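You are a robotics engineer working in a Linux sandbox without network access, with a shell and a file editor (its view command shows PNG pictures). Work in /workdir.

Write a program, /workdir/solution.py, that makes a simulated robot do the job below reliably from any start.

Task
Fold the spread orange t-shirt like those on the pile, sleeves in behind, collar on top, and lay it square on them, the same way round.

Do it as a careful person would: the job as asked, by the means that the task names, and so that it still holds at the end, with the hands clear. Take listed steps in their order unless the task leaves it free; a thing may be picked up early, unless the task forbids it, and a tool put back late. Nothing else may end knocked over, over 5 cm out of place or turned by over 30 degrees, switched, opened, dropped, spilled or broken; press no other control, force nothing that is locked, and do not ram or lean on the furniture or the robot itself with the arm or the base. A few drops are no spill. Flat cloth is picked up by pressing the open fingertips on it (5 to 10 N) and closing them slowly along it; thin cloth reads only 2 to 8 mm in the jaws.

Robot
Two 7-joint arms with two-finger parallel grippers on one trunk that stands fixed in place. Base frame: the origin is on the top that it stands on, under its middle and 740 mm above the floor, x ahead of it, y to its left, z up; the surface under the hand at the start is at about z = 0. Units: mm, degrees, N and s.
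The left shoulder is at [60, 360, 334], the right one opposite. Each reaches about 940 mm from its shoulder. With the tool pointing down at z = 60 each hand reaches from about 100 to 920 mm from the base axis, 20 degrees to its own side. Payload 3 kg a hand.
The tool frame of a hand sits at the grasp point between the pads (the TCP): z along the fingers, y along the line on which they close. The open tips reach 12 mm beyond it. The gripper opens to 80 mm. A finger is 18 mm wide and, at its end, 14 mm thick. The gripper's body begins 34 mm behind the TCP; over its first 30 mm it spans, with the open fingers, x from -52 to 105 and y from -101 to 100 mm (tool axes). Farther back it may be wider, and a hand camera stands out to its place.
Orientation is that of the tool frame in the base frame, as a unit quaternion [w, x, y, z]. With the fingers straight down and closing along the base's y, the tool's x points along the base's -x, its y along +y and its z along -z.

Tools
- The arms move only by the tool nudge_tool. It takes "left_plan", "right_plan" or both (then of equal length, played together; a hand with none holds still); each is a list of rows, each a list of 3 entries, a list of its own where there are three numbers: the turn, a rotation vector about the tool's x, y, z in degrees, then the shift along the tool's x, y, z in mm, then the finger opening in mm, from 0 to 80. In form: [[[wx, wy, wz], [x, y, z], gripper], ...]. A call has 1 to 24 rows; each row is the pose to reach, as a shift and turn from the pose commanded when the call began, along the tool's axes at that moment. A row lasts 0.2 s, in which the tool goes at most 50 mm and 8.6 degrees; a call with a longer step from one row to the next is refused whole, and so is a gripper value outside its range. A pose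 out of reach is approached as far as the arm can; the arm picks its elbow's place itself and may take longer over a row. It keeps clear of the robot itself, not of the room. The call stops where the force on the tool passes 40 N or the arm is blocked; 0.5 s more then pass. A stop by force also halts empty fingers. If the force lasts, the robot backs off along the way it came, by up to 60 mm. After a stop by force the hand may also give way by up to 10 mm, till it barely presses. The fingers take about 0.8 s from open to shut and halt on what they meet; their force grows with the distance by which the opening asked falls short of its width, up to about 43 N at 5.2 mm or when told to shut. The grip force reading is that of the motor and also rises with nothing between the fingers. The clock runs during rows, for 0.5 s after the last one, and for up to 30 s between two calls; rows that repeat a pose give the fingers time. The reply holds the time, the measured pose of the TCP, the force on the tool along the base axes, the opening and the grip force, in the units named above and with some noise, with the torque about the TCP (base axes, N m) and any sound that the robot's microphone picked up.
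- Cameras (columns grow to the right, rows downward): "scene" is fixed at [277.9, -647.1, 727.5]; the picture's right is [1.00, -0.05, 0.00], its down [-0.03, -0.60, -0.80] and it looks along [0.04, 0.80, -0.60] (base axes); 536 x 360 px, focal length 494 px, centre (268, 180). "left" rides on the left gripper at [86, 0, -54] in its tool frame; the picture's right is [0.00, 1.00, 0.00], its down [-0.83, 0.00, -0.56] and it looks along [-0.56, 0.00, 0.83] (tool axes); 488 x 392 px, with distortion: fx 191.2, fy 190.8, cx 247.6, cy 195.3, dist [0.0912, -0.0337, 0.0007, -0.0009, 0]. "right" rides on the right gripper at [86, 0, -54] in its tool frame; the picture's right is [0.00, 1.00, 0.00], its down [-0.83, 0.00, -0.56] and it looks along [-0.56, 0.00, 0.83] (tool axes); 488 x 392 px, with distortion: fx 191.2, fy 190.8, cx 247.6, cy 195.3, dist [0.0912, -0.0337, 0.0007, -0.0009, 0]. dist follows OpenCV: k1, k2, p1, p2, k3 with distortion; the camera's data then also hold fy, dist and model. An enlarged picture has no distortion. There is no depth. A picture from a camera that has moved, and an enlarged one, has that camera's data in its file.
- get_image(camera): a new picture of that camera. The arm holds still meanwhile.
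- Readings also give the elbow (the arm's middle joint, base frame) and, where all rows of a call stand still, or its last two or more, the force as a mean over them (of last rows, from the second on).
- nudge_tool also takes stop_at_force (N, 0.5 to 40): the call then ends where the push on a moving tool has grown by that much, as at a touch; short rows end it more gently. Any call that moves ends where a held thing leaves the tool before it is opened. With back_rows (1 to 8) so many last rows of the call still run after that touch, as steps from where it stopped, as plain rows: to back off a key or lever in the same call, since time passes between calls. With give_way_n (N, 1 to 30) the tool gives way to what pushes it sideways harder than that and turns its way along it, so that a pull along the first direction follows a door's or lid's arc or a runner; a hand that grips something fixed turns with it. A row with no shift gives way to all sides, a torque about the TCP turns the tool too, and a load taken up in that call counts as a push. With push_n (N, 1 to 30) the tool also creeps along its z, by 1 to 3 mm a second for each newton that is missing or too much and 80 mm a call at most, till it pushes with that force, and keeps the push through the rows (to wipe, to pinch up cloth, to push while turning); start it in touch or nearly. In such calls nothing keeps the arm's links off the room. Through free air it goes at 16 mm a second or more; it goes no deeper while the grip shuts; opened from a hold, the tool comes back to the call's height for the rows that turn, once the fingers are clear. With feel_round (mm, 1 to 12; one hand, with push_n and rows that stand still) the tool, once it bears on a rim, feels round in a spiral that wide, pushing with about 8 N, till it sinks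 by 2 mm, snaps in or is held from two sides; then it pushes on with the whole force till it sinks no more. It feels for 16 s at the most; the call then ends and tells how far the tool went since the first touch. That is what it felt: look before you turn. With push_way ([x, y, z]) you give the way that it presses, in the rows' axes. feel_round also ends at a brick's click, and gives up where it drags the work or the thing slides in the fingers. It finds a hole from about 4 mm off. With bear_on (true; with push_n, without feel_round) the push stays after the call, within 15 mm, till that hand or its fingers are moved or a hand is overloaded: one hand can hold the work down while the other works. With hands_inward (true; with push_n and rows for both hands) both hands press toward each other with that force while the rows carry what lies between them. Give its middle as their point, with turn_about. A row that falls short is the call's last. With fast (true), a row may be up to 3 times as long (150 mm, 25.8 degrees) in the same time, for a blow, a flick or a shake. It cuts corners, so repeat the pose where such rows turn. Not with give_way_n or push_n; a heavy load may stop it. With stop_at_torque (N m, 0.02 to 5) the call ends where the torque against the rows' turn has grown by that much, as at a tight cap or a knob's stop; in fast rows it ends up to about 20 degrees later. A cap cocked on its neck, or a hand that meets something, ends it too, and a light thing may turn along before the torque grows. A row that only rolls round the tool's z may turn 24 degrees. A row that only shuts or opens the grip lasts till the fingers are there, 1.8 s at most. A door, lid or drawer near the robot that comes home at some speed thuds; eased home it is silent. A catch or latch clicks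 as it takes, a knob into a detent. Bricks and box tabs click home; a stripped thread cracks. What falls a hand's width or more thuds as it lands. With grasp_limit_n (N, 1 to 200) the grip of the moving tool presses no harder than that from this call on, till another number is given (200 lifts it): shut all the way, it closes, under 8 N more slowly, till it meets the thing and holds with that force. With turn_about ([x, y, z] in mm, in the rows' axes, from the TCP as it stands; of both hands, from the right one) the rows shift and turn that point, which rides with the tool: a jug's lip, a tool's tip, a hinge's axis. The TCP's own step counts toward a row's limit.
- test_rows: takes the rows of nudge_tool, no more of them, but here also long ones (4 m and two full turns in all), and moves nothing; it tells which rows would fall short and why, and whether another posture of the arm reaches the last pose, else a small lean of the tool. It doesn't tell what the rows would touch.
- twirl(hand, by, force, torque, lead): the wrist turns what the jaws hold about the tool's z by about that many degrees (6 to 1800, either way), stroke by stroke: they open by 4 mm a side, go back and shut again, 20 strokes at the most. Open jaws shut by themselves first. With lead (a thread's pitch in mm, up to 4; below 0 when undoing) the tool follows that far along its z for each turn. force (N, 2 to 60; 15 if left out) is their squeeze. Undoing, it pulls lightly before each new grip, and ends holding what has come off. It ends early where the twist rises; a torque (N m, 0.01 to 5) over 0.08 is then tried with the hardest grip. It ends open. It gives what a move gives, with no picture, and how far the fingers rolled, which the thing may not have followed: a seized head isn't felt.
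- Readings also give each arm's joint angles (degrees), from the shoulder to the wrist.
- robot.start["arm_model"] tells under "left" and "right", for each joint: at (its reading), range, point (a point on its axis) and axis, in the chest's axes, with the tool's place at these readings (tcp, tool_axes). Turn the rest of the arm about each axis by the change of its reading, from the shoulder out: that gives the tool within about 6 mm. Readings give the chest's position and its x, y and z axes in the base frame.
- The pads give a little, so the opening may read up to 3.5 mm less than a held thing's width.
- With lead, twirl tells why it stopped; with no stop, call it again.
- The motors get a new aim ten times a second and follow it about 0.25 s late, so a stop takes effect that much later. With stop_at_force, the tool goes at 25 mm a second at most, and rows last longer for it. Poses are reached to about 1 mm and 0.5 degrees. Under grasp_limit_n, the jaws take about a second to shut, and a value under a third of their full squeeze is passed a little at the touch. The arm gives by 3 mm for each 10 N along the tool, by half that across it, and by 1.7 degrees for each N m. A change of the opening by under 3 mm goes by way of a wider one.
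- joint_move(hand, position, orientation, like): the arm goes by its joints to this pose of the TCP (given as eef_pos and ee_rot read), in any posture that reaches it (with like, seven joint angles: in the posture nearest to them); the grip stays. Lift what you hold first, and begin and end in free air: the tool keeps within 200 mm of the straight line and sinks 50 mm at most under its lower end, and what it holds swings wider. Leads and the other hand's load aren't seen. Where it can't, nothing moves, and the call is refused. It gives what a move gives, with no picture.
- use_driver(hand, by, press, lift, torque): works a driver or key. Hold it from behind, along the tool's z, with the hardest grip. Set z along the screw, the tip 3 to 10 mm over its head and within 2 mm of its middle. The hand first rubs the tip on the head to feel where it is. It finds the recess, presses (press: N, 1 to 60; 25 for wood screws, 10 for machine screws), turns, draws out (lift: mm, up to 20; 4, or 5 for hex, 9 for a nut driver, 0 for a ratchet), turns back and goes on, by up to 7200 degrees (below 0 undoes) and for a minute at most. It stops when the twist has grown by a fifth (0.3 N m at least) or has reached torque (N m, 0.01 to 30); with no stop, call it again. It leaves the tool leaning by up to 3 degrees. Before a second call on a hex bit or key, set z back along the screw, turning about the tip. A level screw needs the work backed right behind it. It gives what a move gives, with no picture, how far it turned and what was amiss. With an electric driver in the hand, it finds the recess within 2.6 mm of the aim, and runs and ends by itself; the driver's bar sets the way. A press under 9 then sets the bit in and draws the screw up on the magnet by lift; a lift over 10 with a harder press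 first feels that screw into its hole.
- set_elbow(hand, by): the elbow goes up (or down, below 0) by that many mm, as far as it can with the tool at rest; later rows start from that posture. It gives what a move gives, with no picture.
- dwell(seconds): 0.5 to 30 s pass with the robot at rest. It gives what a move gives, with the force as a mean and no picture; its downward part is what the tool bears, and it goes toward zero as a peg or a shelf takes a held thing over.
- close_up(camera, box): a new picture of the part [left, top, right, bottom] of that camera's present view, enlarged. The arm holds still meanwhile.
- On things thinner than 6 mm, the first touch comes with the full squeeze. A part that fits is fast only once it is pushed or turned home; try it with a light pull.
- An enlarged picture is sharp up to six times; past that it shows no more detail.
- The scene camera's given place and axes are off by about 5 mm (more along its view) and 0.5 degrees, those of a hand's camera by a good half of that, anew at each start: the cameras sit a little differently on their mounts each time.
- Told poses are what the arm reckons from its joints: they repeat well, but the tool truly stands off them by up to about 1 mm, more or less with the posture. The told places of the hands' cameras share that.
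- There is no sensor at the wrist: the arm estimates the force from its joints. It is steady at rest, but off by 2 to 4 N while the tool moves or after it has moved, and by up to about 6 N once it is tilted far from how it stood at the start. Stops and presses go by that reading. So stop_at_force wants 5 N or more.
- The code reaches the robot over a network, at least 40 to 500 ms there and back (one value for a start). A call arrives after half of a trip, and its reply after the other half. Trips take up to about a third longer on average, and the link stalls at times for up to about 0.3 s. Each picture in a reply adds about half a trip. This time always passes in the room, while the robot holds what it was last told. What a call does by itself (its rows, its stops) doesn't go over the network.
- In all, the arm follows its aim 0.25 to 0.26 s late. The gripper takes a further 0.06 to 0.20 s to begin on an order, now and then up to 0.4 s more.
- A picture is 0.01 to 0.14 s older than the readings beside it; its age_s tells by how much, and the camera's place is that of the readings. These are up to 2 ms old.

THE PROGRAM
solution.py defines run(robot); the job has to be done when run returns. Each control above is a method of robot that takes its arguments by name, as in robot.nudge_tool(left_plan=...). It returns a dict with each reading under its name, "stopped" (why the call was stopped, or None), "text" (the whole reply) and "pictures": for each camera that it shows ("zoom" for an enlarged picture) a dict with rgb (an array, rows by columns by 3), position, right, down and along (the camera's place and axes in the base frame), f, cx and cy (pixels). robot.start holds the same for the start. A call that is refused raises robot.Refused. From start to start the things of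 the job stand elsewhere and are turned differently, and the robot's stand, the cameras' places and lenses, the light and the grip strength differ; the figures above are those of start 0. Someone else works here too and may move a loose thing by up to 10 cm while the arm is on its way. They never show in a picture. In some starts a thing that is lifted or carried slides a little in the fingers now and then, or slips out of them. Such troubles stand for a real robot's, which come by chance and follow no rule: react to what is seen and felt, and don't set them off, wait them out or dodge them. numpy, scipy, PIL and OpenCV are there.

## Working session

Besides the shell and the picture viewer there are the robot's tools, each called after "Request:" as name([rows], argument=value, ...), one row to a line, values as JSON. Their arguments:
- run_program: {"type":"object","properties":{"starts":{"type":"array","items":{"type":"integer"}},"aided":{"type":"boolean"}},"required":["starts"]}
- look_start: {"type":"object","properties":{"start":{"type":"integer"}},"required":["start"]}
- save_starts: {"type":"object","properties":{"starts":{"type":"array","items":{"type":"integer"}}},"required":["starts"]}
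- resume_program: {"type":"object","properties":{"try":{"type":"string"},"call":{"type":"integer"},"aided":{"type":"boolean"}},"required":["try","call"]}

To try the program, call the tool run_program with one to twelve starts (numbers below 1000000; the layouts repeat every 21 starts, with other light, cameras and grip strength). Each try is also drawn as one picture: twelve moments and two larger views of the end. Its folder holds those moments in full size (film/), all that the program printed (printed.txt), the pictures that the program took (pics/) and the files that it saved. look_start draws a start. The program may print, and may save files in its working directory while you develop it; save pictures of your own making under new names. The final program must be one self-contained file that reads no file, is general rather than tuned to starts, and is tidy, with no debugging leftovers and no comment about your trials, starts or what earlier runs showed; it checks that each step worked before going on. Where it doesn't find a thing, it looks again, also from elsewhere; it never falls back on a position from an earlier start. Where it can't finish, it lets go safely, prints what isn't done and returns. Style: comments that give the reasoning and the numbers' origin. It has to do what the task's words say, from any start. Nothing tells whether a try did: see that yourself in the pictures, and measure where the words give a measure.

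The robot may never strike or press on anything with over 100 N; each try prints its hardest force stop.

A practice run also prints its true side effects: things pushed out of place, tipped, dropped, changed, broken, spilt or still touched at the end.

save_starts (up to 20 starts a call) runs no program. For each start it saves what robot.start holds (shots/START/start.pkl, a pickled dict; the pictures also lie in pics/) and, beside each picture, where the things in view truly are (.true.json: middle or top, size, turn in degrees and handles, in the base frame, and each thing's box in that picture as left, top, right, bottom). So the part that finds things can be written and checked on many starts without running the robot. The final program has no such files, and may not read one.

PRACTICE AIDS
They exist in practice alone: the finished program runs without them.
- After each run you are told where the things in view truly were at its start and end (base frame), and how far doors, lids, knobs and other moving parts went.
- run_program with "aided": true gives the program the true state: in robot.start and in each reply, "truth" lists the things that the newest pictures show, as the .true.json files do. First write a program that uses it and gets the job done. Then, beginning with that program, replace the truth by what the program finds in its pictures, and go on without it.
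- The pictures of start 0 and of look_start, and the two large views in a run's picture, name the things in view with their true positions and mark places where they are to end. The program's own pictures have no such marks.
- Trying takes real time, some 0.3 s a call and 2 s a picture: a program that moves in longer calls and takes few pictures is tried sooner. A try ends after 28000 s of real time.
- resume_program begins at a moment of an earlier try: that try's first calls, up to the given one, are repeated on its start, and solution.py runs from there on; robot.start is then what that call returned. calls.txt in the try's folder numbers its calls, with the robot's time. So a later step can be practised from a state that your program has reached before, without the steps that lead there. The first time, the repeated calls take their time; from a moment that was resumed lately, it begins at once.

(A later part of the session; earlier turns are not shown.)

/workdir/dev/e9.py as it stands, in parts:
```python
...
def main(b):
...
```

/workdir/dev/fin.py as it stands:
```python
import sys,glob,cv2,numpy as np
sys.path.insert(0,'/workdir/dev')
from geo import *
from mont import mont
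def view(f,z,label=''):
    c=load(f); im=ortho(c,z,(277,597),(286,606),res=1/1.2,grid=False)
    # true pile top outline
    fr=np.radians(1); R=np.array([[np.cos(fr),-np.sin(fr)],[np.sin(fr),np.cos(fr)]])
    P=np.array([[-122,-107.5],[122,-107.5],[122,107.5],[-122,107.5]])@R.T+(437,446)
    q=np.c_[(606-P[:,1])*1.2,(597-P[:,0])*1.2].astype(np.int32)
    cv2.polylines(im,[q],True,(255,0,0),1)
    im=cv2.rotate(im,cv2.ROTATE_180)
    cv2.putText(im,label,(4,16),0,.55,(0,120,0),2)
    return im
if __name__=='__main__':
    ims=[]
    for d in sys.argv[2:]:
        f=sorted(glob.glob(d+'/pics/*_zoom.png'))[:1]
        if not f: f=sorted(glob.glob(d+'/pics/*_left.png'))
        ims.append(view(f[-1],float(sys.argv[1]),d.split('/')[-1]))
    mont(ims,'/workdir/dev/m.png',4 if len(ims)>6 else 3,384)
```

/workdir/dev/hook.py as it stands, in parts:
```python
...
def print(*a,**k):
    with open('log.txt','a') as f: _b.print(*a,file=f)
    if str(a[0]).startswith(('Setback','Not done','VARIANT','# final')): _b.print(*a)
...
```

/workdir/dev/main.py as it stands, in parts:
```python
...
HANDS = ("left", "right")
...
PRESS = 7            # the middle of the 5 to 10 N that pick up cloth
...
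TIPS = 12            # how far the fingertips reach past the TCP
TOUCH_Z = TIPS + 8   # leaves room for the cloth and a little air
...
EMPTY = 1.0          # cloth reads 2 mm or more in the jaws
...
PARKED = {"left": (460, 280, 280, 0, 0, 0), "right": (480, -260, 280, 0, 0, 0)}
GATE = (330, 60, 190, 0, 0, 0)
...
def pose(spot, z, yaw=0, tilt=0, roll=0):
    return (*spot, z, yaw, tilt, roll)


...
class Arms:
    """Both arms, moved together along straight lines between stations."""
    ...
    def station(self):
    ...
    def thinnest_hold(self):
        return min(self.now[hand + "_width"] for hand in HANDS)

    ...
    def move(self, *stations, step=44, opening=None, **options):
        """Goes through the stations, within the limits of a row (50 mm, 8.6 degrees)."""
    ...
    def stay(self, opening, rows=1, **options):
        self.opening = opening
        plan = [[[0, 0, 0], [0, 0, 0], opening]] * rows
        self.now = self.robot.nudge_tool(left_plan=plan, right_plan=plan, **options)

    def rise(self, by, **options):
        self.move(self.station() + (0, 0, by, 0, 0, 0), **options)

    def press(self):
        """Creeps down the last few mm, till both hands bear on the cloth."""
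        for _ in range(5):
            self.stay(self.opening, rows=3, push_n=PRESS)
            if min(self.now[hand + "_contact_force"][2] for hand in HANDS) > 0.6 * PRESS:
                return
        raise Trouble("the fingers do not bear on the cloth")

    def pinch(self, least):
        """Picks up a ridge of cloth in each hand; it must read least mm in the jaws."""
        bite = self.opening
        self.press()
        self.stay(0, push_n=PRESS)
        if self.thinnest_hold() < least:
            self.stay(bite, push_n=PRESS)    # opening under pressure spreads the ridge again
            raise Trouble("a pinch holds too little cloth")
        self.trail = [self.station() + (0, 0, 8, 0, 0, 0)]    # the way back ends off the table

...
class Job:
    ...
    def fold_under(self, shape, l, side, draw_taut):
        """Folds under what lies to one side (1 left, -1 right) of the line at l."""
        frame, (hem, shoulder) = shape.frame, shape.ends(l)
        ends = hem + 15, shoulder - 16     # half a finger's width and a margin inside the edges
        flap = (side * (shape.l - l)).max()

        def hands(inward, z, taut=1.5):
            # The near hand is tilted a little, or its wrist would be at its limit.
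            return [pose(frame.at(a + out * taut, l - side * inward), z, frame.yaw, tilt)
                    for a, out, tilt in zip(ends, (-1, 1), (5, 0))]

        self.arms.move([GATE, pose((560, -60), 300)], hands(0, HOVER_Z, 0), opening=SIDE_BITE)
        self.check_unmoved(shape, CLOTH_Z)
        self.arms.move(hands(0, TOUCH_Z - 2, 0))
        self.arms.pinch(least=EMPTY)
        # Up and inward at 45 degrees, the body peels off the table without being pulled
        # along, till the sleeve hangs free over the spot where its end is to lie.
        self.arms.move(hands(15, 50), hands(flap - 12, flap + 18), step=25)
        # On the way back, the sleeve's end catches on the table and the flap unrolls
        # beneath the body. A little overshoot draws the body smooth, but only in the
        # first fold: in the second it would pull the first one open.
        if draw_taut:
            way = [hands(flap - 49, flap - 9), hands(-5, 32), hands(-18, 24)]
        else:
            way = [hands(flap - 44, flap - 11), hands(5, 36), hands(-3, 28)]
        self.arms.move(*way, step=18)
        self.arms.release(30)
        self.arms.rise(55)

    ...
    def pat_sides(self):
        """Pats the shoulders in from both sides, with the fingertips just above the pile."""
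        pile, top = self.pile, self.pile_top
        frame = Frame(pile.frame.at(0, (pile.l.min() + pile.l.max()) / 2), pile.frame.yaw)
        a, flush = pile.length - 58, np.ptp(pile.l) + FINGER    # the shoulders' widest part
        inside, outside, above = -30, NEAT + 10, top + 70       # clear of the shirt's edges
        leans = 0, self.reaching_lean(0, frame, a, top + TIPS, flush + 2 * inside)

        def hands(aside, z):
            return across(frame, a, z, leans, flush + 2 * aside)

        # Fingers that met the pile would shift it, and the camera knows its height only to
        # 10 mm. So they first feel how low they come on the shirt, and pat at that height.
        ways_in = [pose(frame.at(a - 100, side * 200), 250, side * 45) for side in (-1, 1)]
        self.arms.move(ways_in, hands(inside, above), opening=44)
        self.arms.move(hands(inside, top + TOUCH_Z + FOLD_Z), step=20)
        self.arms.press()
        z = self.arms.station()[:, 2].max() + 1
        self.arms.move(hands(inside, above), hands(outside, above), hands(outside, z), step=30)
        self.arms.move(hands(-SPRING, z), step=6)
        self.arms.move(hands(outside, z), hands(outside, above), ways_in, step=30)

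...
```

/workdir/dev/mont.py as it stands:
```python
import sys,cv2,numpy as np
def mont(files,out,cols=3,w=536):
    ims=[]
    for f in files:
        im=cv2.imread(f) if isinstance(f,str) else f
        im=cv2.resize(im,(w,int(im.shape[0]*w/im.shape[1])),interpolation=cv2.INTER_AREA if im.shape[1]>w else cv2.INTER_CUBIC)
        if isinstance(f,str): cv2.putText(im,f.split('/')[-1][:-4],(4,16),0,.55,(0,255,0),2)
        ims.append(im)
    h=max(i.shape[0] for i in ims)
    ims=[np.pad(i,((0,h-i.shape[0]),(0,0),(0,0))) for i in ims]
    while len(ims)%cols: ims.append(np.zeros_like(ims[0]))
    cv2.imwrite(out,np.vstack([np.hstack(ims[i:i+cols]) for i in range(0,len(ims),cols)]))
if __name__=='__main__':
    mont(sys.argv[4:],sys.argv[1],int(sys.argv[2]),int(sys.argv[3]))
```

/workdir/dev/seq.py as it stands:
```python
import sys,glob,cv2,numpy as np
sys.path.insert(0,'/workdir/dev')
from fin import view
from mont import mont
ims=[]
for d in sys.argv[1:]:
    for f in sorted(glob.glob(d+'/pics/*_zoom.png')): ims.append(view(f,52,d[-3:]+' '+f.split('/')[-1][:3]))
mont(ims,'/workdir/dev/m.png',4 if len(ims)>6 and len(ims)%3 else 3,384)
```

```bash
cd /workdir; grep -B3 -A2 "stopped" runs/032_start411/log.txt runs/032_start427/log.txt | cut -c15-400 | sed 's/the force on the tool passed.*measured one//; s/real=[0-9]*//'; for d in runs/032*; do awk '/# final/{c++} c==1' $d/log.txt | grep -v truth | grep "^\[" | sed 's/J\[[^]]*\]//g; s/ [wg][0-9.]*//g; s/real=[0-9]*//' | tail -5 | head -3 | cut -d'|' -f2- | tr '\n' ' '; echo ${d: -3}; done; python3 dev/seq.py runs/032_start4{11,13,22,30,39,41}
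```

```text
411/log.txt-# drift [-4.  2.]
411/log.txt-[40] rows=3  t=74.7   | [147, 43, 18] F-1.5 w36.1 g0.0 J[52, 18, 15, 164, -15, 1, 79] | [584, 32, 18] F-1.2 w35.9 g0.1 J[20, 48, 18, 100, -23, 36, 52]
411/log.txt-[41] rows=3 P t=75.9   | [146, 43, 15] F20.7 w36.3 g0.6 J[54, 19, 14, 164, -15, 0, 80] | [584, 33, 15] F8.5 w35.9 g0.1 J[20, 48, 18, 99, -23, 36, 52]
411/log.txt:[42] rows=1 P t=76.5  stopped in row 1 (left hand):  | [147, 42, 16] F3.2 w26.4 g0.9 J[54, 18, 13, 164, -15, 0, 80] | [584, 33, 15] F0.3 w16.5 g0.3 J[20, 48, 18, 99, -23, 36, 52]
411/log.txt-[43] rows=11  t=79.3   | [141, -118, 192] F-2.5 w4.4 g3.0 J[34, 3, 45, 139, 4, 40, 74] | [580, -132, 192] F-1.3 w3.6 g19.1 J[0, 15, 24, 122, -9, 44, 31]
411/log.txt-[44] rows=14  t=83.5   | [145, 46, 28] F-1.7 w4.4 g2.9 J[47, 16, 20, 165, -15, 2, 79] | [585, 36, 28] F-1.0 w3.6 g19.0 J[20, 47, 18, 100, -22, 37, 52]

427/log.txt-# drift [-8.  6.]
427/log.txt-[40] rows=3  t=81.3   | [148, 43, 17] F-3.9 w36.3 g0.0 J[50, 18, 16, 164, -19, 1, 83] | [580, 33, 18] F-0.6 w35.7 g0.1 J[21, 47, 17, 100, -21, 36, 52]
427/log.txt-[41] rows=3 P t=82.6   | [148, 42, 15] F33.5 w36.3 g0.8 J[52, 19, 14, 163, -19, 0, 84] | [582, 34, 14] F8.4 w35.7 g0.2 J[21, 48, 17, 100, -22, 36, 52]
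427/log.txt:[42] rows=1 P t=88.8  stopped in row 1 (left hand):  | [148, 41, 16] F-0.5 w3.3 g42.3 J[51, 19, 15, 163, -19, 1, 83] | [583, 35, 15] F1.0 w3.9 g8.2 J[21, 48, 17, 100, -21, 36, 52]
427/log.txt-[43] rows=11  t=91.8   | [143, -118, 190] F-4.0 w3.3 g41.7 J[32, 4, 47, 139, 4, 40, 75] | [578, -128, 189] F0.0 w3.9 g8.2 J[2, 15, 22, 123, -8, 43, 31]
427/log.txt-[44] rows=14  t=95.3   | [147, 46, 28] F-0.2 w3.3 g41.8 J[46, 16, 20, 165, -20, 3, 84] | [582, 36, 28] F-1.5 w3.9 g8.1 J[21, 46, 17, 100, -21, 37, 52]
 [379, 529, 60] F7.5  | [381, 365, 62] F6.2   [378, 594, 60] F-2.9  | [381, 298, 59] F-0.5   [378, 554, 63] F-3.5  | [380, 340, 62] F-1.6  411
 [378, 530, 62] F7.2  | [380, 361, 63] F5.6   [376, 594, 62] F-0.9  | [380, 296, 62] F2.0   [377, 553, 64] F0.7  | [380, 337, 64] F2.4  412
 [379, 530, 63] F4.6  | [380, 362, 63] F5.3   [378, 595, 63] F0.8  | [380, 296, 61] F2.7   [379, 553, 64] F0.6  | [380, 338, 63] F1.7  413
 [378, 529, 62] F6.2  | [380, 363, 63] F6.6   [377, 593, 62] F1.6  | [380, 296, 61] F-0.7   [377, 553, 63] F-1.9  | [380, 337, 63] F0.2  422
 [379, 529, 61] F5.9  | [379, 364, 62] F4.7   [376, 595, 60] F-4.0  | [379, 297, 61] F0.5   [377, 554, 64] F-2.2  | [380, 339, 63] F0.0  427
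 [378, 529, 64] F4.6  | [380, 362, 61] F6.7   [376, 594, 64] F2.1  | [380, 295, 61] F0.8   [376, 553, 65] F0.8  | [380, 337, 65] F0.2  428
429
 [378, 530, 61] F5.3  | [380, 363, 62] F5.2   [377, 593, 62] F-1.6  | [380, 296, 60] F0.0   [378, 552, 64] F-1.7  | [381, 338, 63] F-1.0  430
431
 [378, 529, 62] F4.4  | [380, 362, 62] F6.1   [377, 594, 62] F0.3  | [380, 295, 58] F-1.2   [377, 553, 64] F1.6  | [380, 337, 64] F1.3  436
 [377, 530, 62] F5.5  | [378, 363, 64] F4.8   [375, 595, 63] F0.4  | [379, 297, 63] F2.2   [376, 554, 65] F0.1  | [379, 339, 66] F1.7  439
 [379, 531, 62] F6.1  | [380, 362, 62] F5.4   [377, 595, 61] F-0.1  | [382, 296, 62] F0.8   [378, 555, 64] F0.9  | [380, 339, 63] F0.7  441
```

View /workdir/dev/m.png

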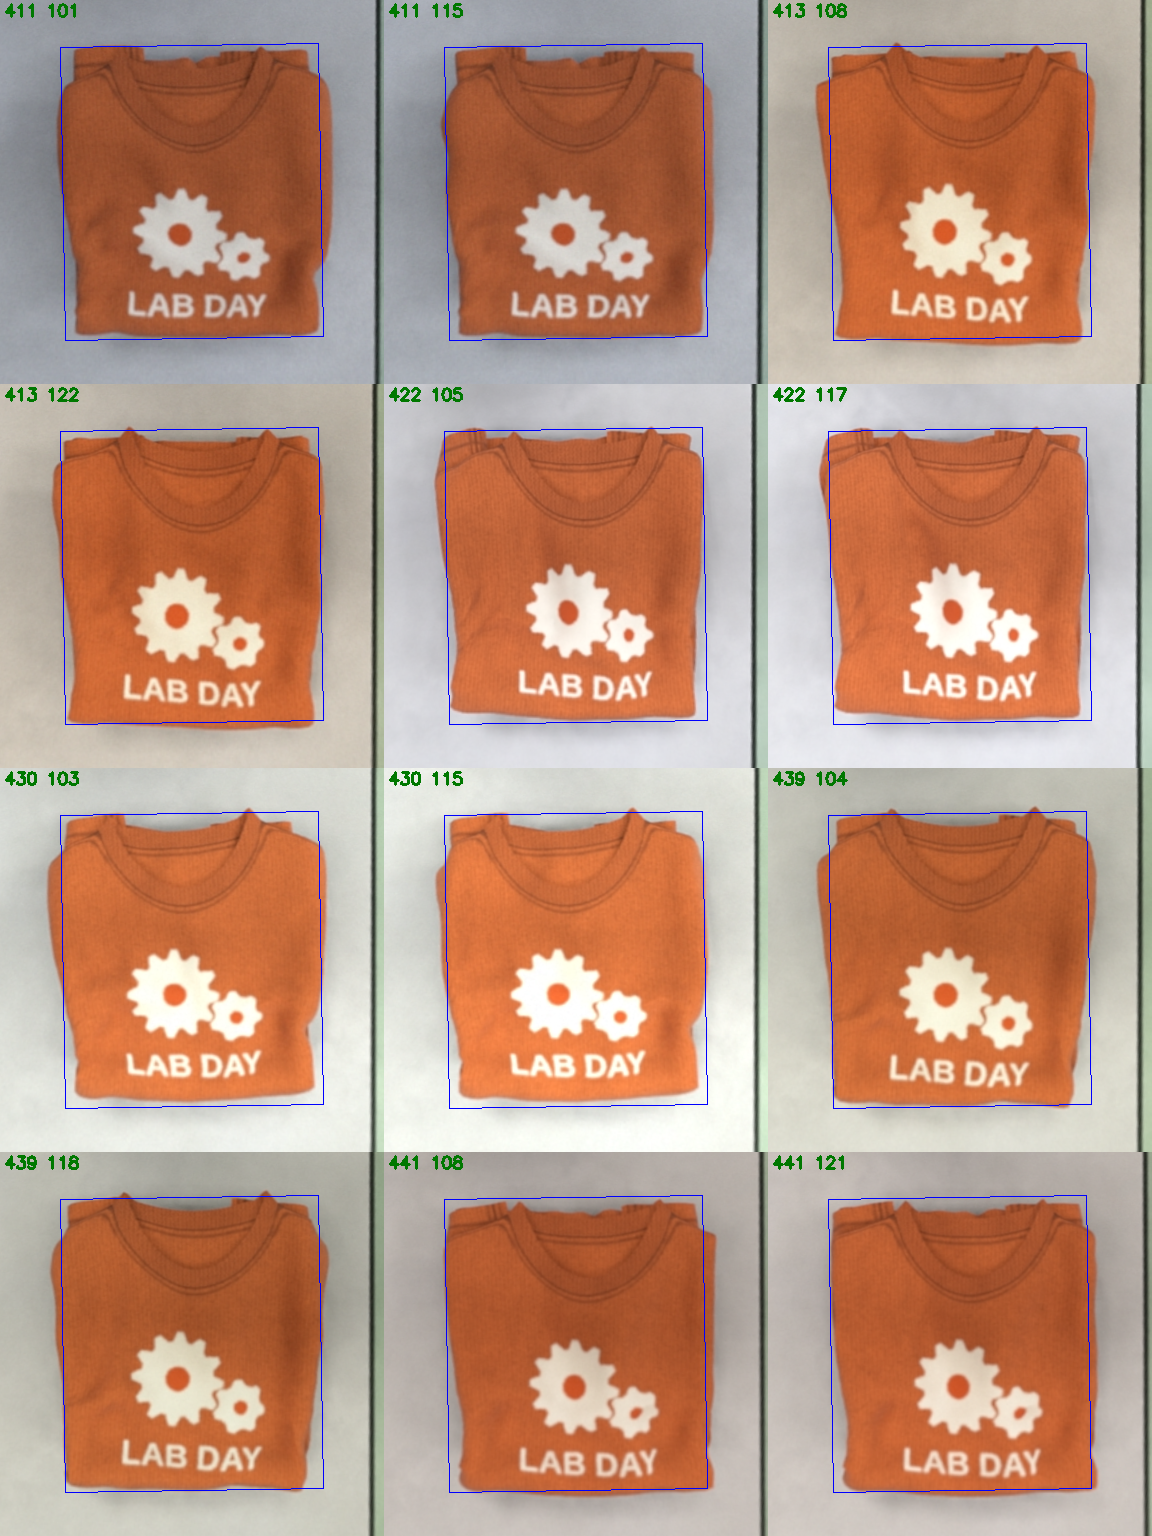

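```bash
cd /workdir; sed -n 38,43p runs/032_start427/calls.txt; cat > dev/t3.py <<'EOF'

def dev_run(robot):
    A=Arms(robot); A.opening=36
    def show(t):
        n=A.now; print('VARIANT',t,n['left_eef_pos'],'F',n['left_contact_force'],'T',n['left_torque'],'J',n['left_joint angles'],'el',n['left_elbow'],(n['stopped'] or '')[:60])
    show('start'); s0=A.station()
    for i in range(3):
        A.stay(36,rows=3,push_n=7); show('press')
    robot.get_image(camera='scene'); robot.get_image(camera='left'); robot.close_up(camera='scene',box=[30,130,230,300])
    A.move(s0+(0,0,4,0,0,0),exact=False); show('up')
    for dz in (0,-2,-3,-4):
        try: A.move(s0+np.array([[0,0,dz,0,0,0],[0,0,5,0,0,0]]),exact=False)
        except Trouble: pass
        show(f'plain {dz}')
EOF
cat dev/main.py dev/hook.py dev/t3.py > solution.py
```

```text
38 79.3 s nudge_tool
39 79.5 s get_image
40 81.3 s nudge_tool
41 82.6 s nudge_tool
42 88.8 s nudge_tool
43 91.8 s nudge_tool
```

Request:
resume_program(try="032_start427", call=40, aided=true)

```text
start 427: the program ran to its end; ended at 91 s after 11 calls; force stops 1, the hardest at 40 N; side effects: lab tee is still touched; picture: runs/033_start427/film.png
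truly, at the start (base frame, mm): spread orange t-shirt middle [366.0, -12.0, 2.0], its own corners (two of the hem, then the upper outer ends) [[98.0, 158.0, 2.0], [115.0, -206.0, 3.0], [506.0, -280.0, 3.0], [480.0, 268.0, 3.0]], the middle of its top edge [590.0, -1.0, 2.0], 100% lying open; folded orange t-shirt middle [437.0, 446.0, 31.0], turned 91.0 degrees; folded orange t-shirt middle [440.0, 442.0, 10.0], turned 89.0 degrees
truly, at the end (base frame, mm): spread orange t-shirt middle [389.0, -31.0, 4.0], its own corners (two of the hem, then the upper outer ends) [[130.0, 118.0, 2.0], [133.0, -90.0, 1.0], [518.0, -6.0, 1.0], [516.0, 208.0, 2.0]], the middle of its top edge [609.0, -66.0, 2.0], 79% lying open; folded orange t-shirt middle [440.0, 442.0, 10.0], turned 89.0 degrees; folded orange t-shirt middle [437.0, 446.0, 31.0], turned 91.0 degrees
VARIANT start [147.8, 43.1, 17.3] F [-0.3, 3.0, -3.9] T [-0.24, -0.03, 0.12] J [50.2, 18.4, 15.5, 163.5, -19.2, 1.0, 83.1] el [155.0, 211.0, 609.0] 
VARIANT press [147.5, 41.5, 14.9] F [0.7, 7.2, 33.5] T [0.48, -0.11, 0.0] J [52.3, 19.0, 13.7, 163.2, -19.4, 0.2, 83.5] el [153.9, 206.9, 607.0] 
VARIANT press [147.5, 41.7, 15.6] F [0.6, 1.6, -0.1] T [-0.02, 0.15, 0.07] J [52.4, 18.8, 13.7, 163.2, -19.3, 0.4, 83.5] el [152.9, 207.0, 607.0] stopped in row 1 (left hand): the force on the tool passed i
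VARIANT press [147.7, 41.5, 15.9] F [-0.4, 2.8, 1.0] T [-0.25, -0.01, -0.07] J [52.7, 18.7, 13.5, 163.2, -19.3, 0.6, 83.7] el [151.9, 207.1, 607.8] 
VARIANT up [147.4, 43.5, 17.6] F [-0.4, 3.1, -0.8] T [-0.33, 0.03, -0.06] J [50.3, 18.3, 15.4, 163.6, -19.1, 0.9, 83.0] el [155.1, 211.1, 609.1] 
VARIANT plain 0 [147.4, 43.4, 17.7] F [-0.4, 3.4, -1.6] T [-0.39, 0.07, -0.1] J [50.2, 18.3, 15.6, 163.6, -19.1, 1.0, 83.0] el [155.0, 212.2, 608.9] 
VARIANT plain -2 [148.2, 42.5, 15.7] F [1.3, 2.2, 1.6] T [-0.23, 0.21, 0.1] J [49.2, 19.0, 16.2, 163.1, -19.0, 1.1, 82.5] el [158.8, 210.1, 606.9] 
VARIANT plain -3 [148.4, 42.8, 15.4] F [-0.8, 1.4, 5.4] T [-0.13, 0.1, 0.01] J [51.5, 18.9, 14.2, 163.3, -19.3, 0.4, 83.1] el [155.1, 207.9, 607.4] 
VARIANT plain -4 [148.4, 42.3, 14.9] F [-0.9, 2.1, 16.2] T [-0.15, -0.09, 0.12] J [50.9, 19.0, 14.8, 163.1, -19.2, 0.9, 83.0] el [156.0, 208.1, 607.0]
```

```bash
cd /workdir; cat > dev/t3.py <<'EOF'

def dev_run(robot):
    A=Arms(robot); A.opening=36
    def show(t):
        n=A.now; print('VARIANT',t,np.round(n['left_eef_pos'],1),'F',n['left_contact_force'][2],'J',np.round(n['left_joint angles']).astype(int),(n['stopped'] or '')[:30], 'short' if 'reach' in n['text'] else '')
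    P=PARKED['right']
    for tilt in (0,5,10,15):
        A.move([PARKED['left'],P]); 
        try:
            A.move([GATE,P],[pose((147,48),110,0,tilt),P]); show(f'tilt {tilt} hover')
            A.move([pose((147,48),18,0,tilt),P]); show('  down')
            for i in range(2):
                A.now=robot.nudge_tool(left_plan=[[[0,0,0],[0,0,0],36]]*3,push_n=7); show('  press')
        except Trouble as e: show(str(e)[:80])
        A.move([pose((147,48),110,0,tilt),P],[GATE,P],exact=False)
EOF
cat dev/main.py dev/hook.py dev/t3.py > solution.py
```

```text
(no output)
```

Request:
run_program(starts=[427,411], aided=true)

```text
start 427: the program ran to its end; ended at 48 s after 24 calls; force stops 2, the hardest at 40 N; side effects: none; picture: runs/034_start427/film.png
truly, at the start (base frame, mm): spread orange t-shirt middle [366.0, -12.0, 2.0], its own corners (two of the hem, then the upper outer ends) [[98.0, 158.0, 2.0], [115.0, -206.0, 3.0], [506.0, -280.0, 3.0], [480.0, 268.0, 3.0]], the middle of its top edge [590.0, -1.0, 2.0], 100% lying open; folded orange t-shirt middle [437.0, 446.0, 31.0], turned 91.0 degrees; folded orange t-shirt middle [440.0, 442.0, 10.0], turned 89.0 degrees
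truly, at the end (base frame, mm): spread orange t-shirt middle [366.0, -12.0, 2.0], its own corners (two of the hem, then the upper outer ends) [[98.0, 157.0, 2.0], [115.0, -206.0, 2.0], [506.0, -280.0, 2.0], [480.0, 269.0, 2.0]], the middle of its top edge [590.0, -1.0, 2.0], 100% lying open; folded orange t-shirt middle [437.0, 446.0, 31.0], turned 91.0 degrees; folded orange t-shirt middle [440.0, 442.0, 10.0], turned 89.0 degrees
VARIANT tilt 0 hover [146.3  48.1 110.5] F -2.1 J [ 37 -10  44 169  21  19  60]  
VARIANT   down [146.3  47.9  18.4] F -0.4 J [ 58  18   3 161 -54   1 115]  
VARIANT   press [146.8  47.6  14.7] F 5.4 J [ 60  19   1 161 -55   0 116]  
VARIANT   press [146.8  47.4  14.4] F 14.9 J [ 61  19   1 161 -55   0 116]  
VARIANT tilt 5 hover [146.2  47.7 108.8] F -2.9 J [ 40  -8  40 168  27  22  53]  
VARIANT   down [147.8  48.1  18.3] F -3.9 J [ 52  18  17 165  -5   0  73]  
VARIANT   press [147.4  48.1  16.9] F -0.2 J [ 54  18  15 165  -5   0  74] stopped in row 3 (left hand):  
VARIANT   press [147.3  47.3  16.1] F -0.2 J [ 54  18  15 165  -5   0  74]  
VARIANT tilt 10 hover [147.7  46.9 108.4] F -4.6 J [ 35  -8  42 166  34  26  45]  
VARIANT   down [147.6  47.   17.7] F -0.9 J [ 41  19  28 164  12   3  57]  
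VARIANT   press [147.2  47.4  16.2] F 1.0 J [ 42  19  27 164  12   3  57]  
VARIANT   press [147.3  47.3  16.6] F -1.0 J [ 43  19  27 164  12   3  57]  
VARIANT tilt 15 hover [146.9  47.2 109.9] F -2.7 J [ 29  -8  46 164  40  31  38]  
VARIANT   down [147.3  47.9  18. ] F -3.1 J [ 33  20  35 162  20   8  48]  
VARIANT   press [147.5  48.   17.5] F -1.2 J [ 34  20  35 162  19   8  48] stopped in row 3 (left hand):  
VARIANT   press [147.6  47.5  16.1] F 8.7 J [ 34  20  34 162  19   7  48]

start 411: the program ran to its end; ended at 45 s after 24 calls; force stops 3, the hardest at 40 N; side effects: none; picture: runs/034_start411/film.png
truly, at the start (base frame, mm): spread orange t-shirt middle [354.0, 7.0, 2.0], its own corners (two of the hem, then the upper outer ends) [[77.0, 162.0, 2.0], [114.0, -201.0, 3.0], [508.0, -253.0, 3.0], [452.0, 293.0, 3.0]], the middle of its top edge [577.0, 30.0, 2.0], 100% lying open; folded orange t-shirt middle [437.0, 446.0, 31.0], turned 91.0 degrees; folded orange t-shirt middle [440.0, 442.0, 10.0], turned 89.0 degrees
truly, at the end (base frame, mm): spread orange t-shirt middle [354.0, 7.0, 2.0], its own corners (two of the hem, then the upper outer ends) [[76.0, 159.0, 2.0], [114.0, -201.0, 2.0], [508.0, -253.0, 2.0], [451.0, 293.0, 2.0]], the middle of its top edge [577.0, 30.0, 2.0], 100% lying open; folded orange t-shirt middle [437.0, 446.0, 31.0], turned 91.0 degrees; folded orange t-shirt middle [440.0, 442.0, 10.0], turned 89.0 degrees
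VARIANT tilt 0 hover [148.   46.5 110.3] F -2.1 J [ 39  -9  40 169  18  19  62]  
VARIANT   down [147.2  47.5  17.9] F -1.6 J [ 65  18  -2 162 -46  -1 109]  
VARIANT   press [147.1  47.4  14.6] F 19.1 J [ 67  19  -4 162 -46  -2 110]  
VARIANT   press [147.1  47.4  15.1] F 3.2 J [ 67  19  -4 162 -46  -2 110]  
VARIANT tilt 5 hover [147.9  47.3 108.5] F -1.9 J [ 45  -8  32 168  24  21  54]  
VARIANT   down [146.9  47.6  18.3] F -1.1 J [ 55  17  16 165  -2   0  71]  
VARIANT   press [146.9  47.2  15.5] F 5.1 J [ 56  18  14 165  -2  -1  72]  
VARIANT   press [146.7  46.6  15.7] F 3.8 J [ 57  18  14 165  -2  -1  72] stopped in row 1 (left hand):  
VARIANT tilt 10 hover [145.1  49.3 109.8] F -2.7 J [ 36  -8  41 166  35  27  44]  
VARIANT   down [146.4  48.3  17.8] F -2.5 J [ 42  18  28 164  13   4  57]  
VARIANT   press [146.5  46.9  16.2] F 1.3 J [ 44  19  27 164  12   3  57] stopped in row 3 (left hand):  
VARIANT   press [146.8  46.8  16. ] F 5.2 J [ 44  19  27 164  12   3  57]  
VARIANT tilt 15 hover [148.4  47.2 108.6] F -1.6 J [ 31  -7  43 164  39  31  39]  
VARIANT   down [147.1  48.4  17.9] F -2.5 J [ 35  20  34 162  23   8  46]  
VARIANT   press [147.1  47.4  17.1] F 0.5 J [ 36  20  33 162  23   7  46] stopped in row 3 (left hand):  
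VARIANT   press [147.5  46.2  16.4] F 11.5 J [ 37  20  33 162  22   7  46]
```

```bash
cd /workdir; cat > dev/t3.py <<'EOF'

def dev_run(robot):
    A=Arms(robot); A.opening=36
    def st(): 
        n=A.now; return f"z {n['left_eef_pos'][2]:.1f} F {n['left_contact_force'][2]:.0f}/{n['right_contact_force'][2]:.0f}"+(' STOP40' if 'limit' in (n['stopped'] or '') else '')
    def hands(z,y): return [pose((147,y),z,0,5),pose((540,y),z,0,0)]
    A.move([PARKED[h] for h in HANDS]); A.move([GATE,pose((560,-60),300)])
    for y in (48,44,52):
      for mode in ('old','low','feel'):
        A.move(hands(110,y)); out=[]
        A.move(hands(15.5 if mode=='low' else 18,y),exact=False); out.append(st())
        if mode=='feel':
            with suppress(Trouble): A.rise(-6,step=0.75,stop_at_force=5)
            out.append(st())
        for i in range(2):
            A.stay(36,rows=3,push_n=7); out.append(st())
        print('VARIANT',y,mode,' | '.join(out))
    A.rise(60)
EOF
cat dev/main.py dev/hook.py dev/t3.py > solution.py
```

```text
(no output)
```

Request:
run_program(starts=[427,411,376], aided=true)

```text
start 427: the program ran to its end; ended at 68 s after 42 calls; force stops 3, the hardest at 40 N; side effects: none; picture: runs/035_start427/film.png
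truly, at the start (base frame, mm): spread orange t-shirt middle [366.0, -12.0, 2.0], its own corners (two of the hem, then the upper outer ends) [[98.0, 158.0, 2.0], [115.0, -206.0, 3.0], [506.0, -280.0, 3.0], [480.0, 268.0, 3.0]], the middle of its top edge [590.0, -1.0, 2.0], 100% lying open; folded orange t-shirt middle [437.0, 446.0, 31.0], turned 91.0 degrees; folded orange t-shirt middle [440.0, 442.0, 10.0], turned 89.0 degrees
truly, at the end (base frame, mm): spread orange t-shirt middle [367.0, -11.0, 2.0], its own corners (two of the hem, then the upper outer ends) [[97.0, 156.0, 2.0], [118.0, -206.0, 2.0], [508.0, -277.0, 2.0], [479.0, 269.0, 2.0]], the middle of its top edge [590.0, 2.0, 2.0], 100% lying open; folded orange t-shirt middle [440.0, 442.0, 10.0], turned 89.0 degrees; folded orange t-shirt middle [437.0, 446.0, 31.0], turned 91.0 degrees
VARIANT 48 old z 17.9 F -2/-1 | z 15.3 F 4/8 | z 16.3 F -1/-0 STOP40
VARIANT 48 low z 15.8 F -0/0 | z 15.3 F 6/8 | z 15.3 F 4/7
VARIANT 48 feel z 18.4 F -1/-0 | z 15.5 F -1/0 | z 15.8 F 0/7 | z 16.1 F 0/7
VARIANT 44 old z 17.9 F -2/-1 | z 15.4 F 6/7 | z 15.5 F -1/2 STOP40
VARIANT 44 low z 16.5 F -2/1 | z 15.6 F 0/7 | z 15.4 F 0/8
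VARIANT 44 feel z 18.3 F -1/-0 | z 15.5 F -0/1 | z 15.7 F -0/5 | z 15.3 F 5/1 STOP40
VARIANT 52 old z 18.0 F -1/1 | z 15.0 F 9/7 | z 14.8 F 9/8
VARIANT 52 low z 16.2 F -1/-0 | z 14.9 F 21/8 | z 15.3 F 5/6
VARIANT 52 feel z 17.9 F -2/-1 | z 15.8 F -0/-0 | z 16.0 F 0/7 | z 15.6 F 4/8

start 411: the program ran to its end; ended at 61 s after 42 calls; force stops 1, the hardest at 40 N; side effects: none; picture: runs/035_start411/film.png
truly, at the start (base frame, mm): spread orange t-shirt middle [354.0, 7.0, 2.0], its own corners (two of the hem, then the upper outer ends) [[77.0, 162.0, 2.0], [114.0, -201.0, 3.0], [508.0, -253.0, 3.0], [452.0, 293.0, 3.0]], the middle of its top edge [577.0, 30.0, 2.0], 100% lying open; folded orange t-shirt middle [437.0, 446.0, 31.0], turned 91.0 degrees; folded orange t-shirt middle [440.0, 442.0, 10.0], turned 89.0 degrees
truly, at the end (base frame, mm): spread orange t-shirt middle [356.0, 7.0, 2.0], its own corners (two of the hem, then the upper outer ends) [[79.0, 160.0, 2.0], [117.0, -200.0, 2.0], [511.0, -251.0, 2.0], [454.0, 291.0, 2.0]], the middle of its top edge [578.0, 32.0, 2.0], 100% lying open; folded orange t-shirt middle [440.0, 442.0, 10.0], turned 89.0 degrees; folded orange t-shirt middle [437.0, 446.0, 31.0], turned 91.0 degrees
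VARIANT 48 old z 19.0 F -1/-1 | z 15.4 F 3/10 | z 15.0 F 23/7
VARIANT 48 low z 16.3 F -1/1 | z 16.1 F 3/7 | z 15.3 F 9/7
VARIANT 48 feel z 18.3 F -2/-0 | z 16.0 F 1/0 | z 15.9 F 2/7 | z 15.5 F 9/7
VARIANT 44 old z 18.6 F -2/-0 | z 15.1 F 39/8 | z 15.9 F 1/1 STOP40
VARIANT 44 low z 16.1 F -0/0 | z 15.5 F 7/8 | z 15.4 F 6/8
VARIANT 44 feel z 18.0 F -2/0 | z 16.1 F -2/1 | z 15.5 F 4/8 | z 15.5 F 4/7
VARIANT 52 old z 18.1 F -1/-1 | z 15.4 F 8/8 | z 15.2 F 13/7
VARIANT 52 low z 16.2 F 0/-1 | z 15.9 F 1/7 | z 15.6 F 3/8
VARIANT 52 feel z 17.9 F -0/-0 | z 16.1 F -0/0 | z 15.3 F 9/7 | z 15.4 F 8/7

start 376: the program ran to its end; ended at 67 s after 42 calls; force stops 0; side effects: none; picture: runs/035_start376/film.png
truly, at the start (base frame, mm): spread orange t-shirt middle [320.0, -53.0, 2.0], its own corners (two of the hem, then the upper outer ends) [[87.0, 162.0, 2.0], [38.0, -200.0, 3.0], [409.0, -342.0, 2.0], [482.0, 202.0, 2.0]], the middle of its top edge [542.0, -83.0, 2.0], 100% lying open; folded orange t-shirt middle [437.0, 446.0, 31.0], turned 91.0 degrees; folded orange t-shirt middle [440.0, 442.0, 10.0], turned 89.0 degrees
truly, at the end (base frame, mm): spread orange t-shirt middle [320.0, -53.0, 2.0], its own corners (two of the hem, then the upper outer ends) [[87.0, 161.0, 2.0], [39.0, -199.0, 2.0], [410.0, -342.0, 2.0], [482.0, 202.0, 2.0]], the middle of its top edge [542.0, -83.0, 2.0], 100% lying open; folded orange t-shirt middle [440.0, 442.0, 10.0], turned 89.0 degrees; folded orange t-shirt middle [437.0, 446.0, 31.0], turned 91.0 degrees
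VARIANT 48 old z 17.5 F 0/1 | z 15.5 F 4/4 | z 15.2 F 12/8
VARIANT 48 low z 16.7 F -1/1 | z 15.9 F 0/7 | z 16.0 F 1/6
VARIANT 48 feel z 18.4 F -2/1 | z 15.9 F 0/1 | z 15.7 F 2/7 | z 15.7 F 2/5
VARIANT 44 old z 18.5 F -2/1 | z 15.1 F 14/4 | z 16.1 F 0/5
VARIANT 44 low z 15.7 F 3/1 | z 15.8 F 3/6 | z 15.8 F 3/7
VARIANT 44 feel z 17.9 F -1/2 | z 15.9 F 1/2 | z 15.4 F 14/8 | z 15.7 F 4/6
VARIANT 52 old z 18.2 F -2/1 | z 15.5 F 5/4 | z 15.1 F 14/7
VARIANT 52 low z 15.6 F 0/2 | z 15.5 F 1/7 | z 15.2 F 17/6
VARIANT 52 feel z 18.1 F -1/-0 | z 16.0 F 2/1 | z 15.6 F 3/6 | z 15.1 F 12/6
```

```bash
cd /workdir; python3 - <<'EOF'
p='dev/main.py'
s=open(p).read()
def rep(a,b):
    global s
    assert s.count(a)==1,a
    s=s.replace(a,b)
rep('''        for _ in range(5):
            self.stay(self.opening, rows=3, push_n=PRESS)
            if min(self.now[hand + "_contact_force"][2] for hand in HANDS) > 0.6 * PRESS:
                return
''','''        for _ in range(5):
            heights = self.station()[:, 2]
            self.stay(self.opening, rows=3, push_n=PRESS)
            forces = np.array([self.now[hand + "_contact_force"][2] for hand in HANDS])
            # The force reads up to 4 N off, so a hand that sinks no more counts as well.
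            if np.all((forces > 0.6 * PRESS) | (heights - self.station()[:, 2] < 0.4)):
                return
''')
rep('''        self.stay(0, push_n=PRESS)
        if self.thinnest_hold() < least:
''','''        self.stay(0, push_n=PRESS)
        if self.now["stopped"]:    # a stop by force halts the fingers half way
            self.stay(0, push_n=PRESS)
        if self.thinnest_hold() < least:
''')
rep('''        self.arms.move(hands(0, TOUCH_Z - 2, 0))
        self.arms.pinch(least=EMPTY)
''','''        # Right down onto the 3.5 mm of cloth: with its forearm upright, the left arm is so
        # stiff that creeping in from above would overshoot the press.
        self.arms.move(hands(0, TIPS + 3.5, 0))
        self.arms.pinch(least=EMPTY)
''')
rep('''        # 10 mm. So they first feel how low they come on the shirt, and pat at that height.
''','''        # 10 mm. So they feel for it: pressed, the shirt on it is some 12 mm thick, and they
        # pat a little over half way up that.
''')
rep("z = self.arms.station()[:, 2].max() + 1","z = self.arms.station()[:, 2].mean() - 5")
rep('''            # The near hand is tilted a little, or its wrist would be at its limit.
''','''            # The near hand is tilted a little, or its wrist would have to swing round.
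''')
open(p,'w').write(s)
EOF
awk 'length>100{print FILENAME": "FNR": "length}' dev/main.py; cp dev/main.py solution.py; python3 -c "import solution"
```

```text
(no output)
```

Request:
run_program(starts=[1000,1001,1002,1003,1004,1005,1006,1007,1008,1009,1010,1011], aided=false)

```text
start 1000: the program ran to its end; ended at 197 s after 94 calls; force stops 0; side effects: none; picture: runs/036_start1000/film.png
truly, at the start (base frame, mm): spread orange t-shirt middle [327.0, 1.0, 2.0], its own corners (two of the hem, then the upper outer ends) [[39.0, 135.0, 2.0], [103.0, -224.0, 3.0], [499.0, -248.0, 3.0], [404.0, 293.0, 3.0]], the middle of its top edge [548.0, 39.0, 2.0], 100% lying open
truly, at the end (base frame, mm): spread orange t-shirt middle [447.0, 448.0, 53.0], its own corners (two of the hem, then the upper outer ends) [[317.0, 388.0, 52.0], [320.0, 489.0, 51.0], [390.0, 463.0, 48.0], [409.0, 471.0, 63.0]], the middle of its top edge [332.0, 446.0, 55.0], 28% lying open; folded orange t-shirt middle [440.0, 442.0, 10.0], turned 89.0 degrees
The shirt lies folded on the pile.

start 1001: the program ran to its end; ended at 213 s after 90 calls; force stops 0; side effects: none; picture: runs/036_start1001/film.png
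truly, at the start (base frame, mm): spread orange t-shirt middle [308.0, -31.0, 2.0], its own corners (two of the hem, then the upper outer ends) [[52.0, 156.0, 2.0], [45.0, -208.0, 3.0], [429.0, -308.0, 3.0], [440.0, 241.0, 3.0]], the middle of its top edge [532.0, -35.0, 2.0], 100% lying open; folded orange t-shirt middle [437.0, 446.0, 31.0], turned 91.0 degrees; folded orange t-shirt middle [440.0, 442.0, 10.0], turned 89.0 degrees
truly, at the end (base frame, mm): spread orange t-shirt middle [449.0, 445.0, 52.0], its own corners (two of the hem, then the upper outer ends) [[318.0, 397.0, 57.0], [319.0, 491.0, 52.0], [403.0, 412.0, 54.0], [414.0, 486.0, 55.0]], the middle of its top edge [337.0, 443.0, 48.0], 28% lying open
The shirt lies folded on the pile.

start 1002: the program ran to its end; ended at 155 s after 81 calls; force stops 0; side effects: none; picture: runs/036_start1002/film.png
truly, at the start (base frame, mm): spread orange t-shirt middle [304.0, -60.0, 2.0], its own corners (two of the hem, then the upper outer ends) [[38.0, 113.0, 2.0], [51.0, -251.0, 3.0], [441.0, -329.0, 3.0], [421.0, 219.0, 3.0]], the middle of its top edge [528.0, -51.0, 2.0], 100% lying open; folded orange t-shirt middle [437.0, 446.0, 31.0], turned 91.0 degrees; folded orange t-shirt middle [440.0, 442.0, 10.0], turned 89.0 degrees
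truly, at the end (base frame, mm): spread orange t-shirt middle [446.0, 447.0, 54.0], its own corners (two of the hem, then the upper outer ends) [[320.0, 380.0, 55.0], [321.0, 487.0, 52.0], [412.0, 416.0, 47.0], [409.0, 480.0, 59.0]], the middle of its top edge [330.0, 447.0, 50.0], 27% lying open; folded orange t-shirt middle [437.0, 446.0, 31.0], turned 91.0 degrees; folded orange t-shirt middle [440.0, 442.0, 10.0], turned 89.0 degrees
The shirt lies folded on the pile.

start 1003: the program ran to its end; ended at 171 s after 91 calls; force stops 0; side effects: none; picture: runs/036_start1003/film.png
truly, at the start (base frame, mm): spread orange t-shirt middle [375.0, -5.0, 2.0], its own corners (two of the hem, then the upper outer ends) [[94.0, 142.0, 2.0], [141.0, -219.0, 3.0], [536.0, -260.0, 3.0], [465.0, 284.0, 3.0]], the middle of its top edge [597.0, 24.0, 2.0], 100% lying open; folded orange t-shirt middle [437.0, 446.0, 31.0], turned 91.0 degrees; folded orange t-shirt middle [440.0, 442.0, 10.0], turned 89.0 degrees
truly, at the end (base frame, mm): spread orange t-shirt middle [442.0, 451.0, 53.0], its own corners (two of the hem, then the upper outer ends) [[313.0, 397.0, 45.0], [317.0, 503.0, 52.0], [407.0, 425.0, 47.0], [396.0, 472.0, 53.0]], the middle of its top edge [327.0, 459.0, 49.0], 28% lying open; folded orange t-shirt middle [437.0, 446.0, 31.0], turned 91.0 degrees; folded orange t-shirt middle [440.0, 442.0, 10.0], turned 89.0 degrees
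The shirt lies folded on the pile.

start 1004: the program ran to its end; ended at 200 s after 93 calls; force stops 0; side effects: none; picture: runs/036_start1004/film.png
truly, at the start (base frame, mm): spread orange t-shirt middle [340.0, -64.0, 2.0], its own corners (two of the hem, then the upper outer ends) [[94.0, 137.0, 2.0], [68.0, -227.0, 3.0], [447.0, -346.0, 3.0], [486.0, 201.0, 3.0]], the middle of its top edge [563.0, -80.0, 2.0], 100% lying open; folded orange t-shirt middle [437.0, 446.0, 31.0], turned 91.0 degrees; folded orange t-shirt middle [440.0, 442.0, 10.0], turned 89.0 degrees
truly, at the end (base frame, mm): spread orange t-shirt middle [444.0, 448.0, 53.0], its own corners (two of the hem, then the upper outer ends) [[315.0, 381.0, 52.0], [318.0, 499.0, 51.0], [403.0, 417.0, 47.0], [405.0, 483.0, 57.0]], the middle of its top edge [331.0, 445.0, 49.0], 28% lying open
The shirt lies folded on the pile.

start 1005: the program ran to its end; ended at 166 s after 90 calls; force stops 0; side effects: none; picture: runs/036_start1005/film.png
truly, at the start (base frame, mm): spread orange t-shirt middle [361.0, -11.0, 2.0], its own corners (two of the hem, then the upper outer ends) [[88.0, 150.0, 2.0], [116.0, -213.0, 3.0], [509.0, -275.0, 3.0], [466.0, 272.0, 2.0]], the middle of its top edge [584.0, 6.0, 2.0], 100% lying open; folded orange t-shirt middle [437.0, 446.0, 31.0], turned 91.0 degrees
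truly, at the end (base frame, mm): spread orange t-shirt middle [448.0, 450.0, 52.0], its own corners (two of the hem, then the upper outer ends) [[319.0, 409.0, 54.0], [323.0, 493.0, 53.0], [405.0, 422.0, 46.0], [405.0, 482.0, 54.0]], the middle of its top edge [334.0, 458.0, 52.0], 28% lying open; folded orange t-shirt middle [438.0, 444.0, 31.0], turned 92.0 degrees; folded orange t-shirt middle [441.0, 441.0, 10.0], turned 89.0 degrees
The shirt lies folded on the pile.

start 1006: the program ran to its end; ended at 170 s after 82 calls; force stops 0; side effects: none; picture: runs/036_start1006/film.png
truly, at the start (base frame, mm): spread orange t-shirt middle [320.0, -53.0, 2.0], its own corners (two of the hem, then the upper outer ends) [[87.0, 162.0, 2.0], [38.0, -200.0, 3.0], [409.0, -342.0, 2.0], [482.0, 202.0, 2.0]], the middle of its top edge [542.0, -83.0, 2.0], 100% lying open; folded orange t-shirt middle [437.0, 446.0, 31.0], turned 91.0 degrees
truly, at the end (base frame, mm): spread orange t-shirt middle [448.0, 447.0, 54.0], its own corners (two of the hem, then the upper outer ends) [[321.0, 406.0, 53.0], [321.0, 482.0, 52.0], [405.0, 439.0, 49.0], [409.0, 483.0, 56.0]], the middle of its top edge [332.0, 449.0, 55.0], 27% lying open; folded orange t-shirt middle [437.0, 446.0, 31.0], turned 91.0 degrees; folded orange t-shirt middle [440.0, 442.0, 10.0], turned 89.0 degrees
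The shirt lies folded on the pile.

start 1007: the program ran to its end; ended at 151 s after 83 calls; force stops 0; side effects: none; picture: runs/036_start1007/film.png
truly, at the start (base frame, mm): spread orange t-shirt middle [309.0, -82.0, 2.0], its own corners (two of the hem, then the upper outer ends) [[78.0, 136.0, 2.0], [26.0, -225.0, 3.0], [395.0, -372.0, 2.0], [474.0, 171.0, 3.0]], the middle of its top edge [531.0, -115.0, 2.0], 100% lying open; folded orange t-shirt middle [437.0, 446.0, 31.0], turned 91.0 degrees; folded orange t-shirt middle [440.0, 442.0, 10.0], turned 89.0 degrees
truly, at the end (base frame, mm): spread orange t-shirt middle [443.0, 445.0, 54.0], its own corners (two of the hem, then the upper outer ends) [[313.0, 400.0, 50.0], [318.0, 471.0, 50.0], [396.0, 454.0, 47.0], [409.0, 498.0, 58.0]], the middle of its top edge [327.0, 448.0, 53.0], 27% lying open; folded orange t-shirt middle [437.0, 446.0, 31.0], turned 91.0 degrees; folded orange t-shirt middle [440.0, 442.0, 10.0], turned 89.0 degrees
The shirt lies folded on the pile.

start 1008: the program ran to its end; ended at 194 s after 90 calls; force stops 0; side effects: none; picture: runs/036_start1008/film.png
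truly, at the start (base frame, mm): spread orange t-shirt middle [355.0, -4.0, 2.0], its own corners (two of the hem, then the upper outer ends) [[80.0, 153.0, 2.0], [113.0, -210.0, 3.0], [507.0, -266.0, 3.0], [456.0, 281.0, 3.0]], the middle of its top edge [578.0, 17.0, 2.0], 100% lying open; folded orange t-shirt middle [437.0, 446.0, 31.0], turned 91.0 degrees; folded orange t-shirt middle [440.0, 442.0, 10.0], turned 89.0 degrees
truly, at the end (base frame, mm): spread orange t-shirt middle [448.0, 445.0, 53.0], its own corners (two of the hem, then the upper outer ends) [[318.0, 409.0, 49.0], [319.0, 497.0, 53.0], [400.0, 408.0, 57.0], [416.0, 494.0, 60.0]], the middle of its top edge [333.0, 446.0, 57.0], 28% lying open; folded orange t-shirt middle [437.0, 446.0, 31.0], turned 91.0 degrees; folded orange t-shirt middle [440.0, 442.0, 10.0], turned 89.0 degrees
The shirt lies folded on the pile.

start 1009: the program ran to its end; ended at 158 s after 83 calls; force stops 0; side effects: none; picture: runs/036_start1009/film.png
truly, at the start (base frame, mm): spread orange t-shirt middle [309.0, -90.0, 2.0], its own corners (two of the hem, then the upper outer ends) [[81.0, 130.0, 2.0], [24.0, -230.0, 3.0], [391.0, -381.0, 3.0], [477.0, 161.0, 3.0]], the middle of its top edge [530.0, -125.0, 2.0], 100% lying open; folded orange t-shirt middle [437.0, 446.0, 31.0], turned 91.0 degrees; folded orange t-shirt middle [440.0, 442.0, 10.0], turned 89.0 degrees
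truly, at the end (base frame, mm): spread orange t-shirt middle [448.0, 445.0, 54.0], its own corners (two of the hem, then the upper outer ends) [[318.0, 404.0, 55.0], [321.0, 494.0, 49.0], [406.0, 436.0, 46.0], [414.0, 492.0, 55.0]], the middle of its top edge [331.0, 443.0, 54.0], 27% lying open
The shirt lies folded on the pile.

start 1010: the program ran to its end; ended at 194 s after 95 calls; force stops 0; side effects: none; picture: runs/036_start1010/film.png
truly, at the start (base frame, mm): spread orange t-shirt middle [322.0, -18.0, 2.0], its own corners (two of the hem, then the upper outer ends) [[46.0, 138.0, 2.0], [81.0, -225.0, 3.0], [475.0, -279.0, 3.0], [421.0, 267.0, 3.0]], the middle of its top edge [545.0, 4.0, 2.0], 100% lying open; folded orange t-shirt middle [437.0, 446.0, 31.0], turned 91.0 degrees; folded orange t-shirt middle [440.0, 442.0, 10.0], turned 89.0 degrees
truly, at the end (base frame, mm): spread orange t-shirt middle [447.0, 446.0, 53.0], its own corners (two of the hem, then the upper outer ends) [[320.0, 371.0, 47.0], [318.0, 489.0, 52.0], [395.0, 442.0, 48.0], [401.0, 444.0, 63.0]], the middle of its top edge [331.0, 448.0, 55.0], 28% lying open; folded orange t-shirt middle [437.0, 446.0, 31.0], turned 91.0 degrees; folded orange t-shirt middle [440.0, 442.0, 10.0], turned 89.0 degrees
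The shirt lies folded on the pile.

start 1011: the program ran to its end; ended at 200 s after 92 calls; force stops 0; side effects: none; picture: runs/036_start1011/film.png
truly, at the start (base frame, mm): spread orange t-shirt middle [376.0, -28.0, 2.0], its own corners (two of the hem, then the upper outer ends) [[99.0, 126.0, 2.0], [137.0, -237.0, 3.0], [531.0, -288.0, 3.0], [473.0, 258.0, 3.0]], the middle of its top edge [599.0, -5.0, 2.0], 100% lying open; folded orange t-shirt middle [437.0, 446.0, 31.0], turned 91.0 degrees; folded orange t-shirt middle [440.0, 442.0, 10.0], turned 89.0 degrees
truly, at the end (base frame, mm): spread orange t-shirt middle [446.0, 445.0, 52.0], its own corners (two of the hem, then the upper outer ends) [[323.0, 366.0, 52.0], [319.0, 481.0, 51.0], [404.0, 425.0, 47.0], [399.0, 447.0, 57.0]], the middle of its top edge [330.0, 444.0, 57.0], 28% lying open
The shirt lies folded on the pile.
```

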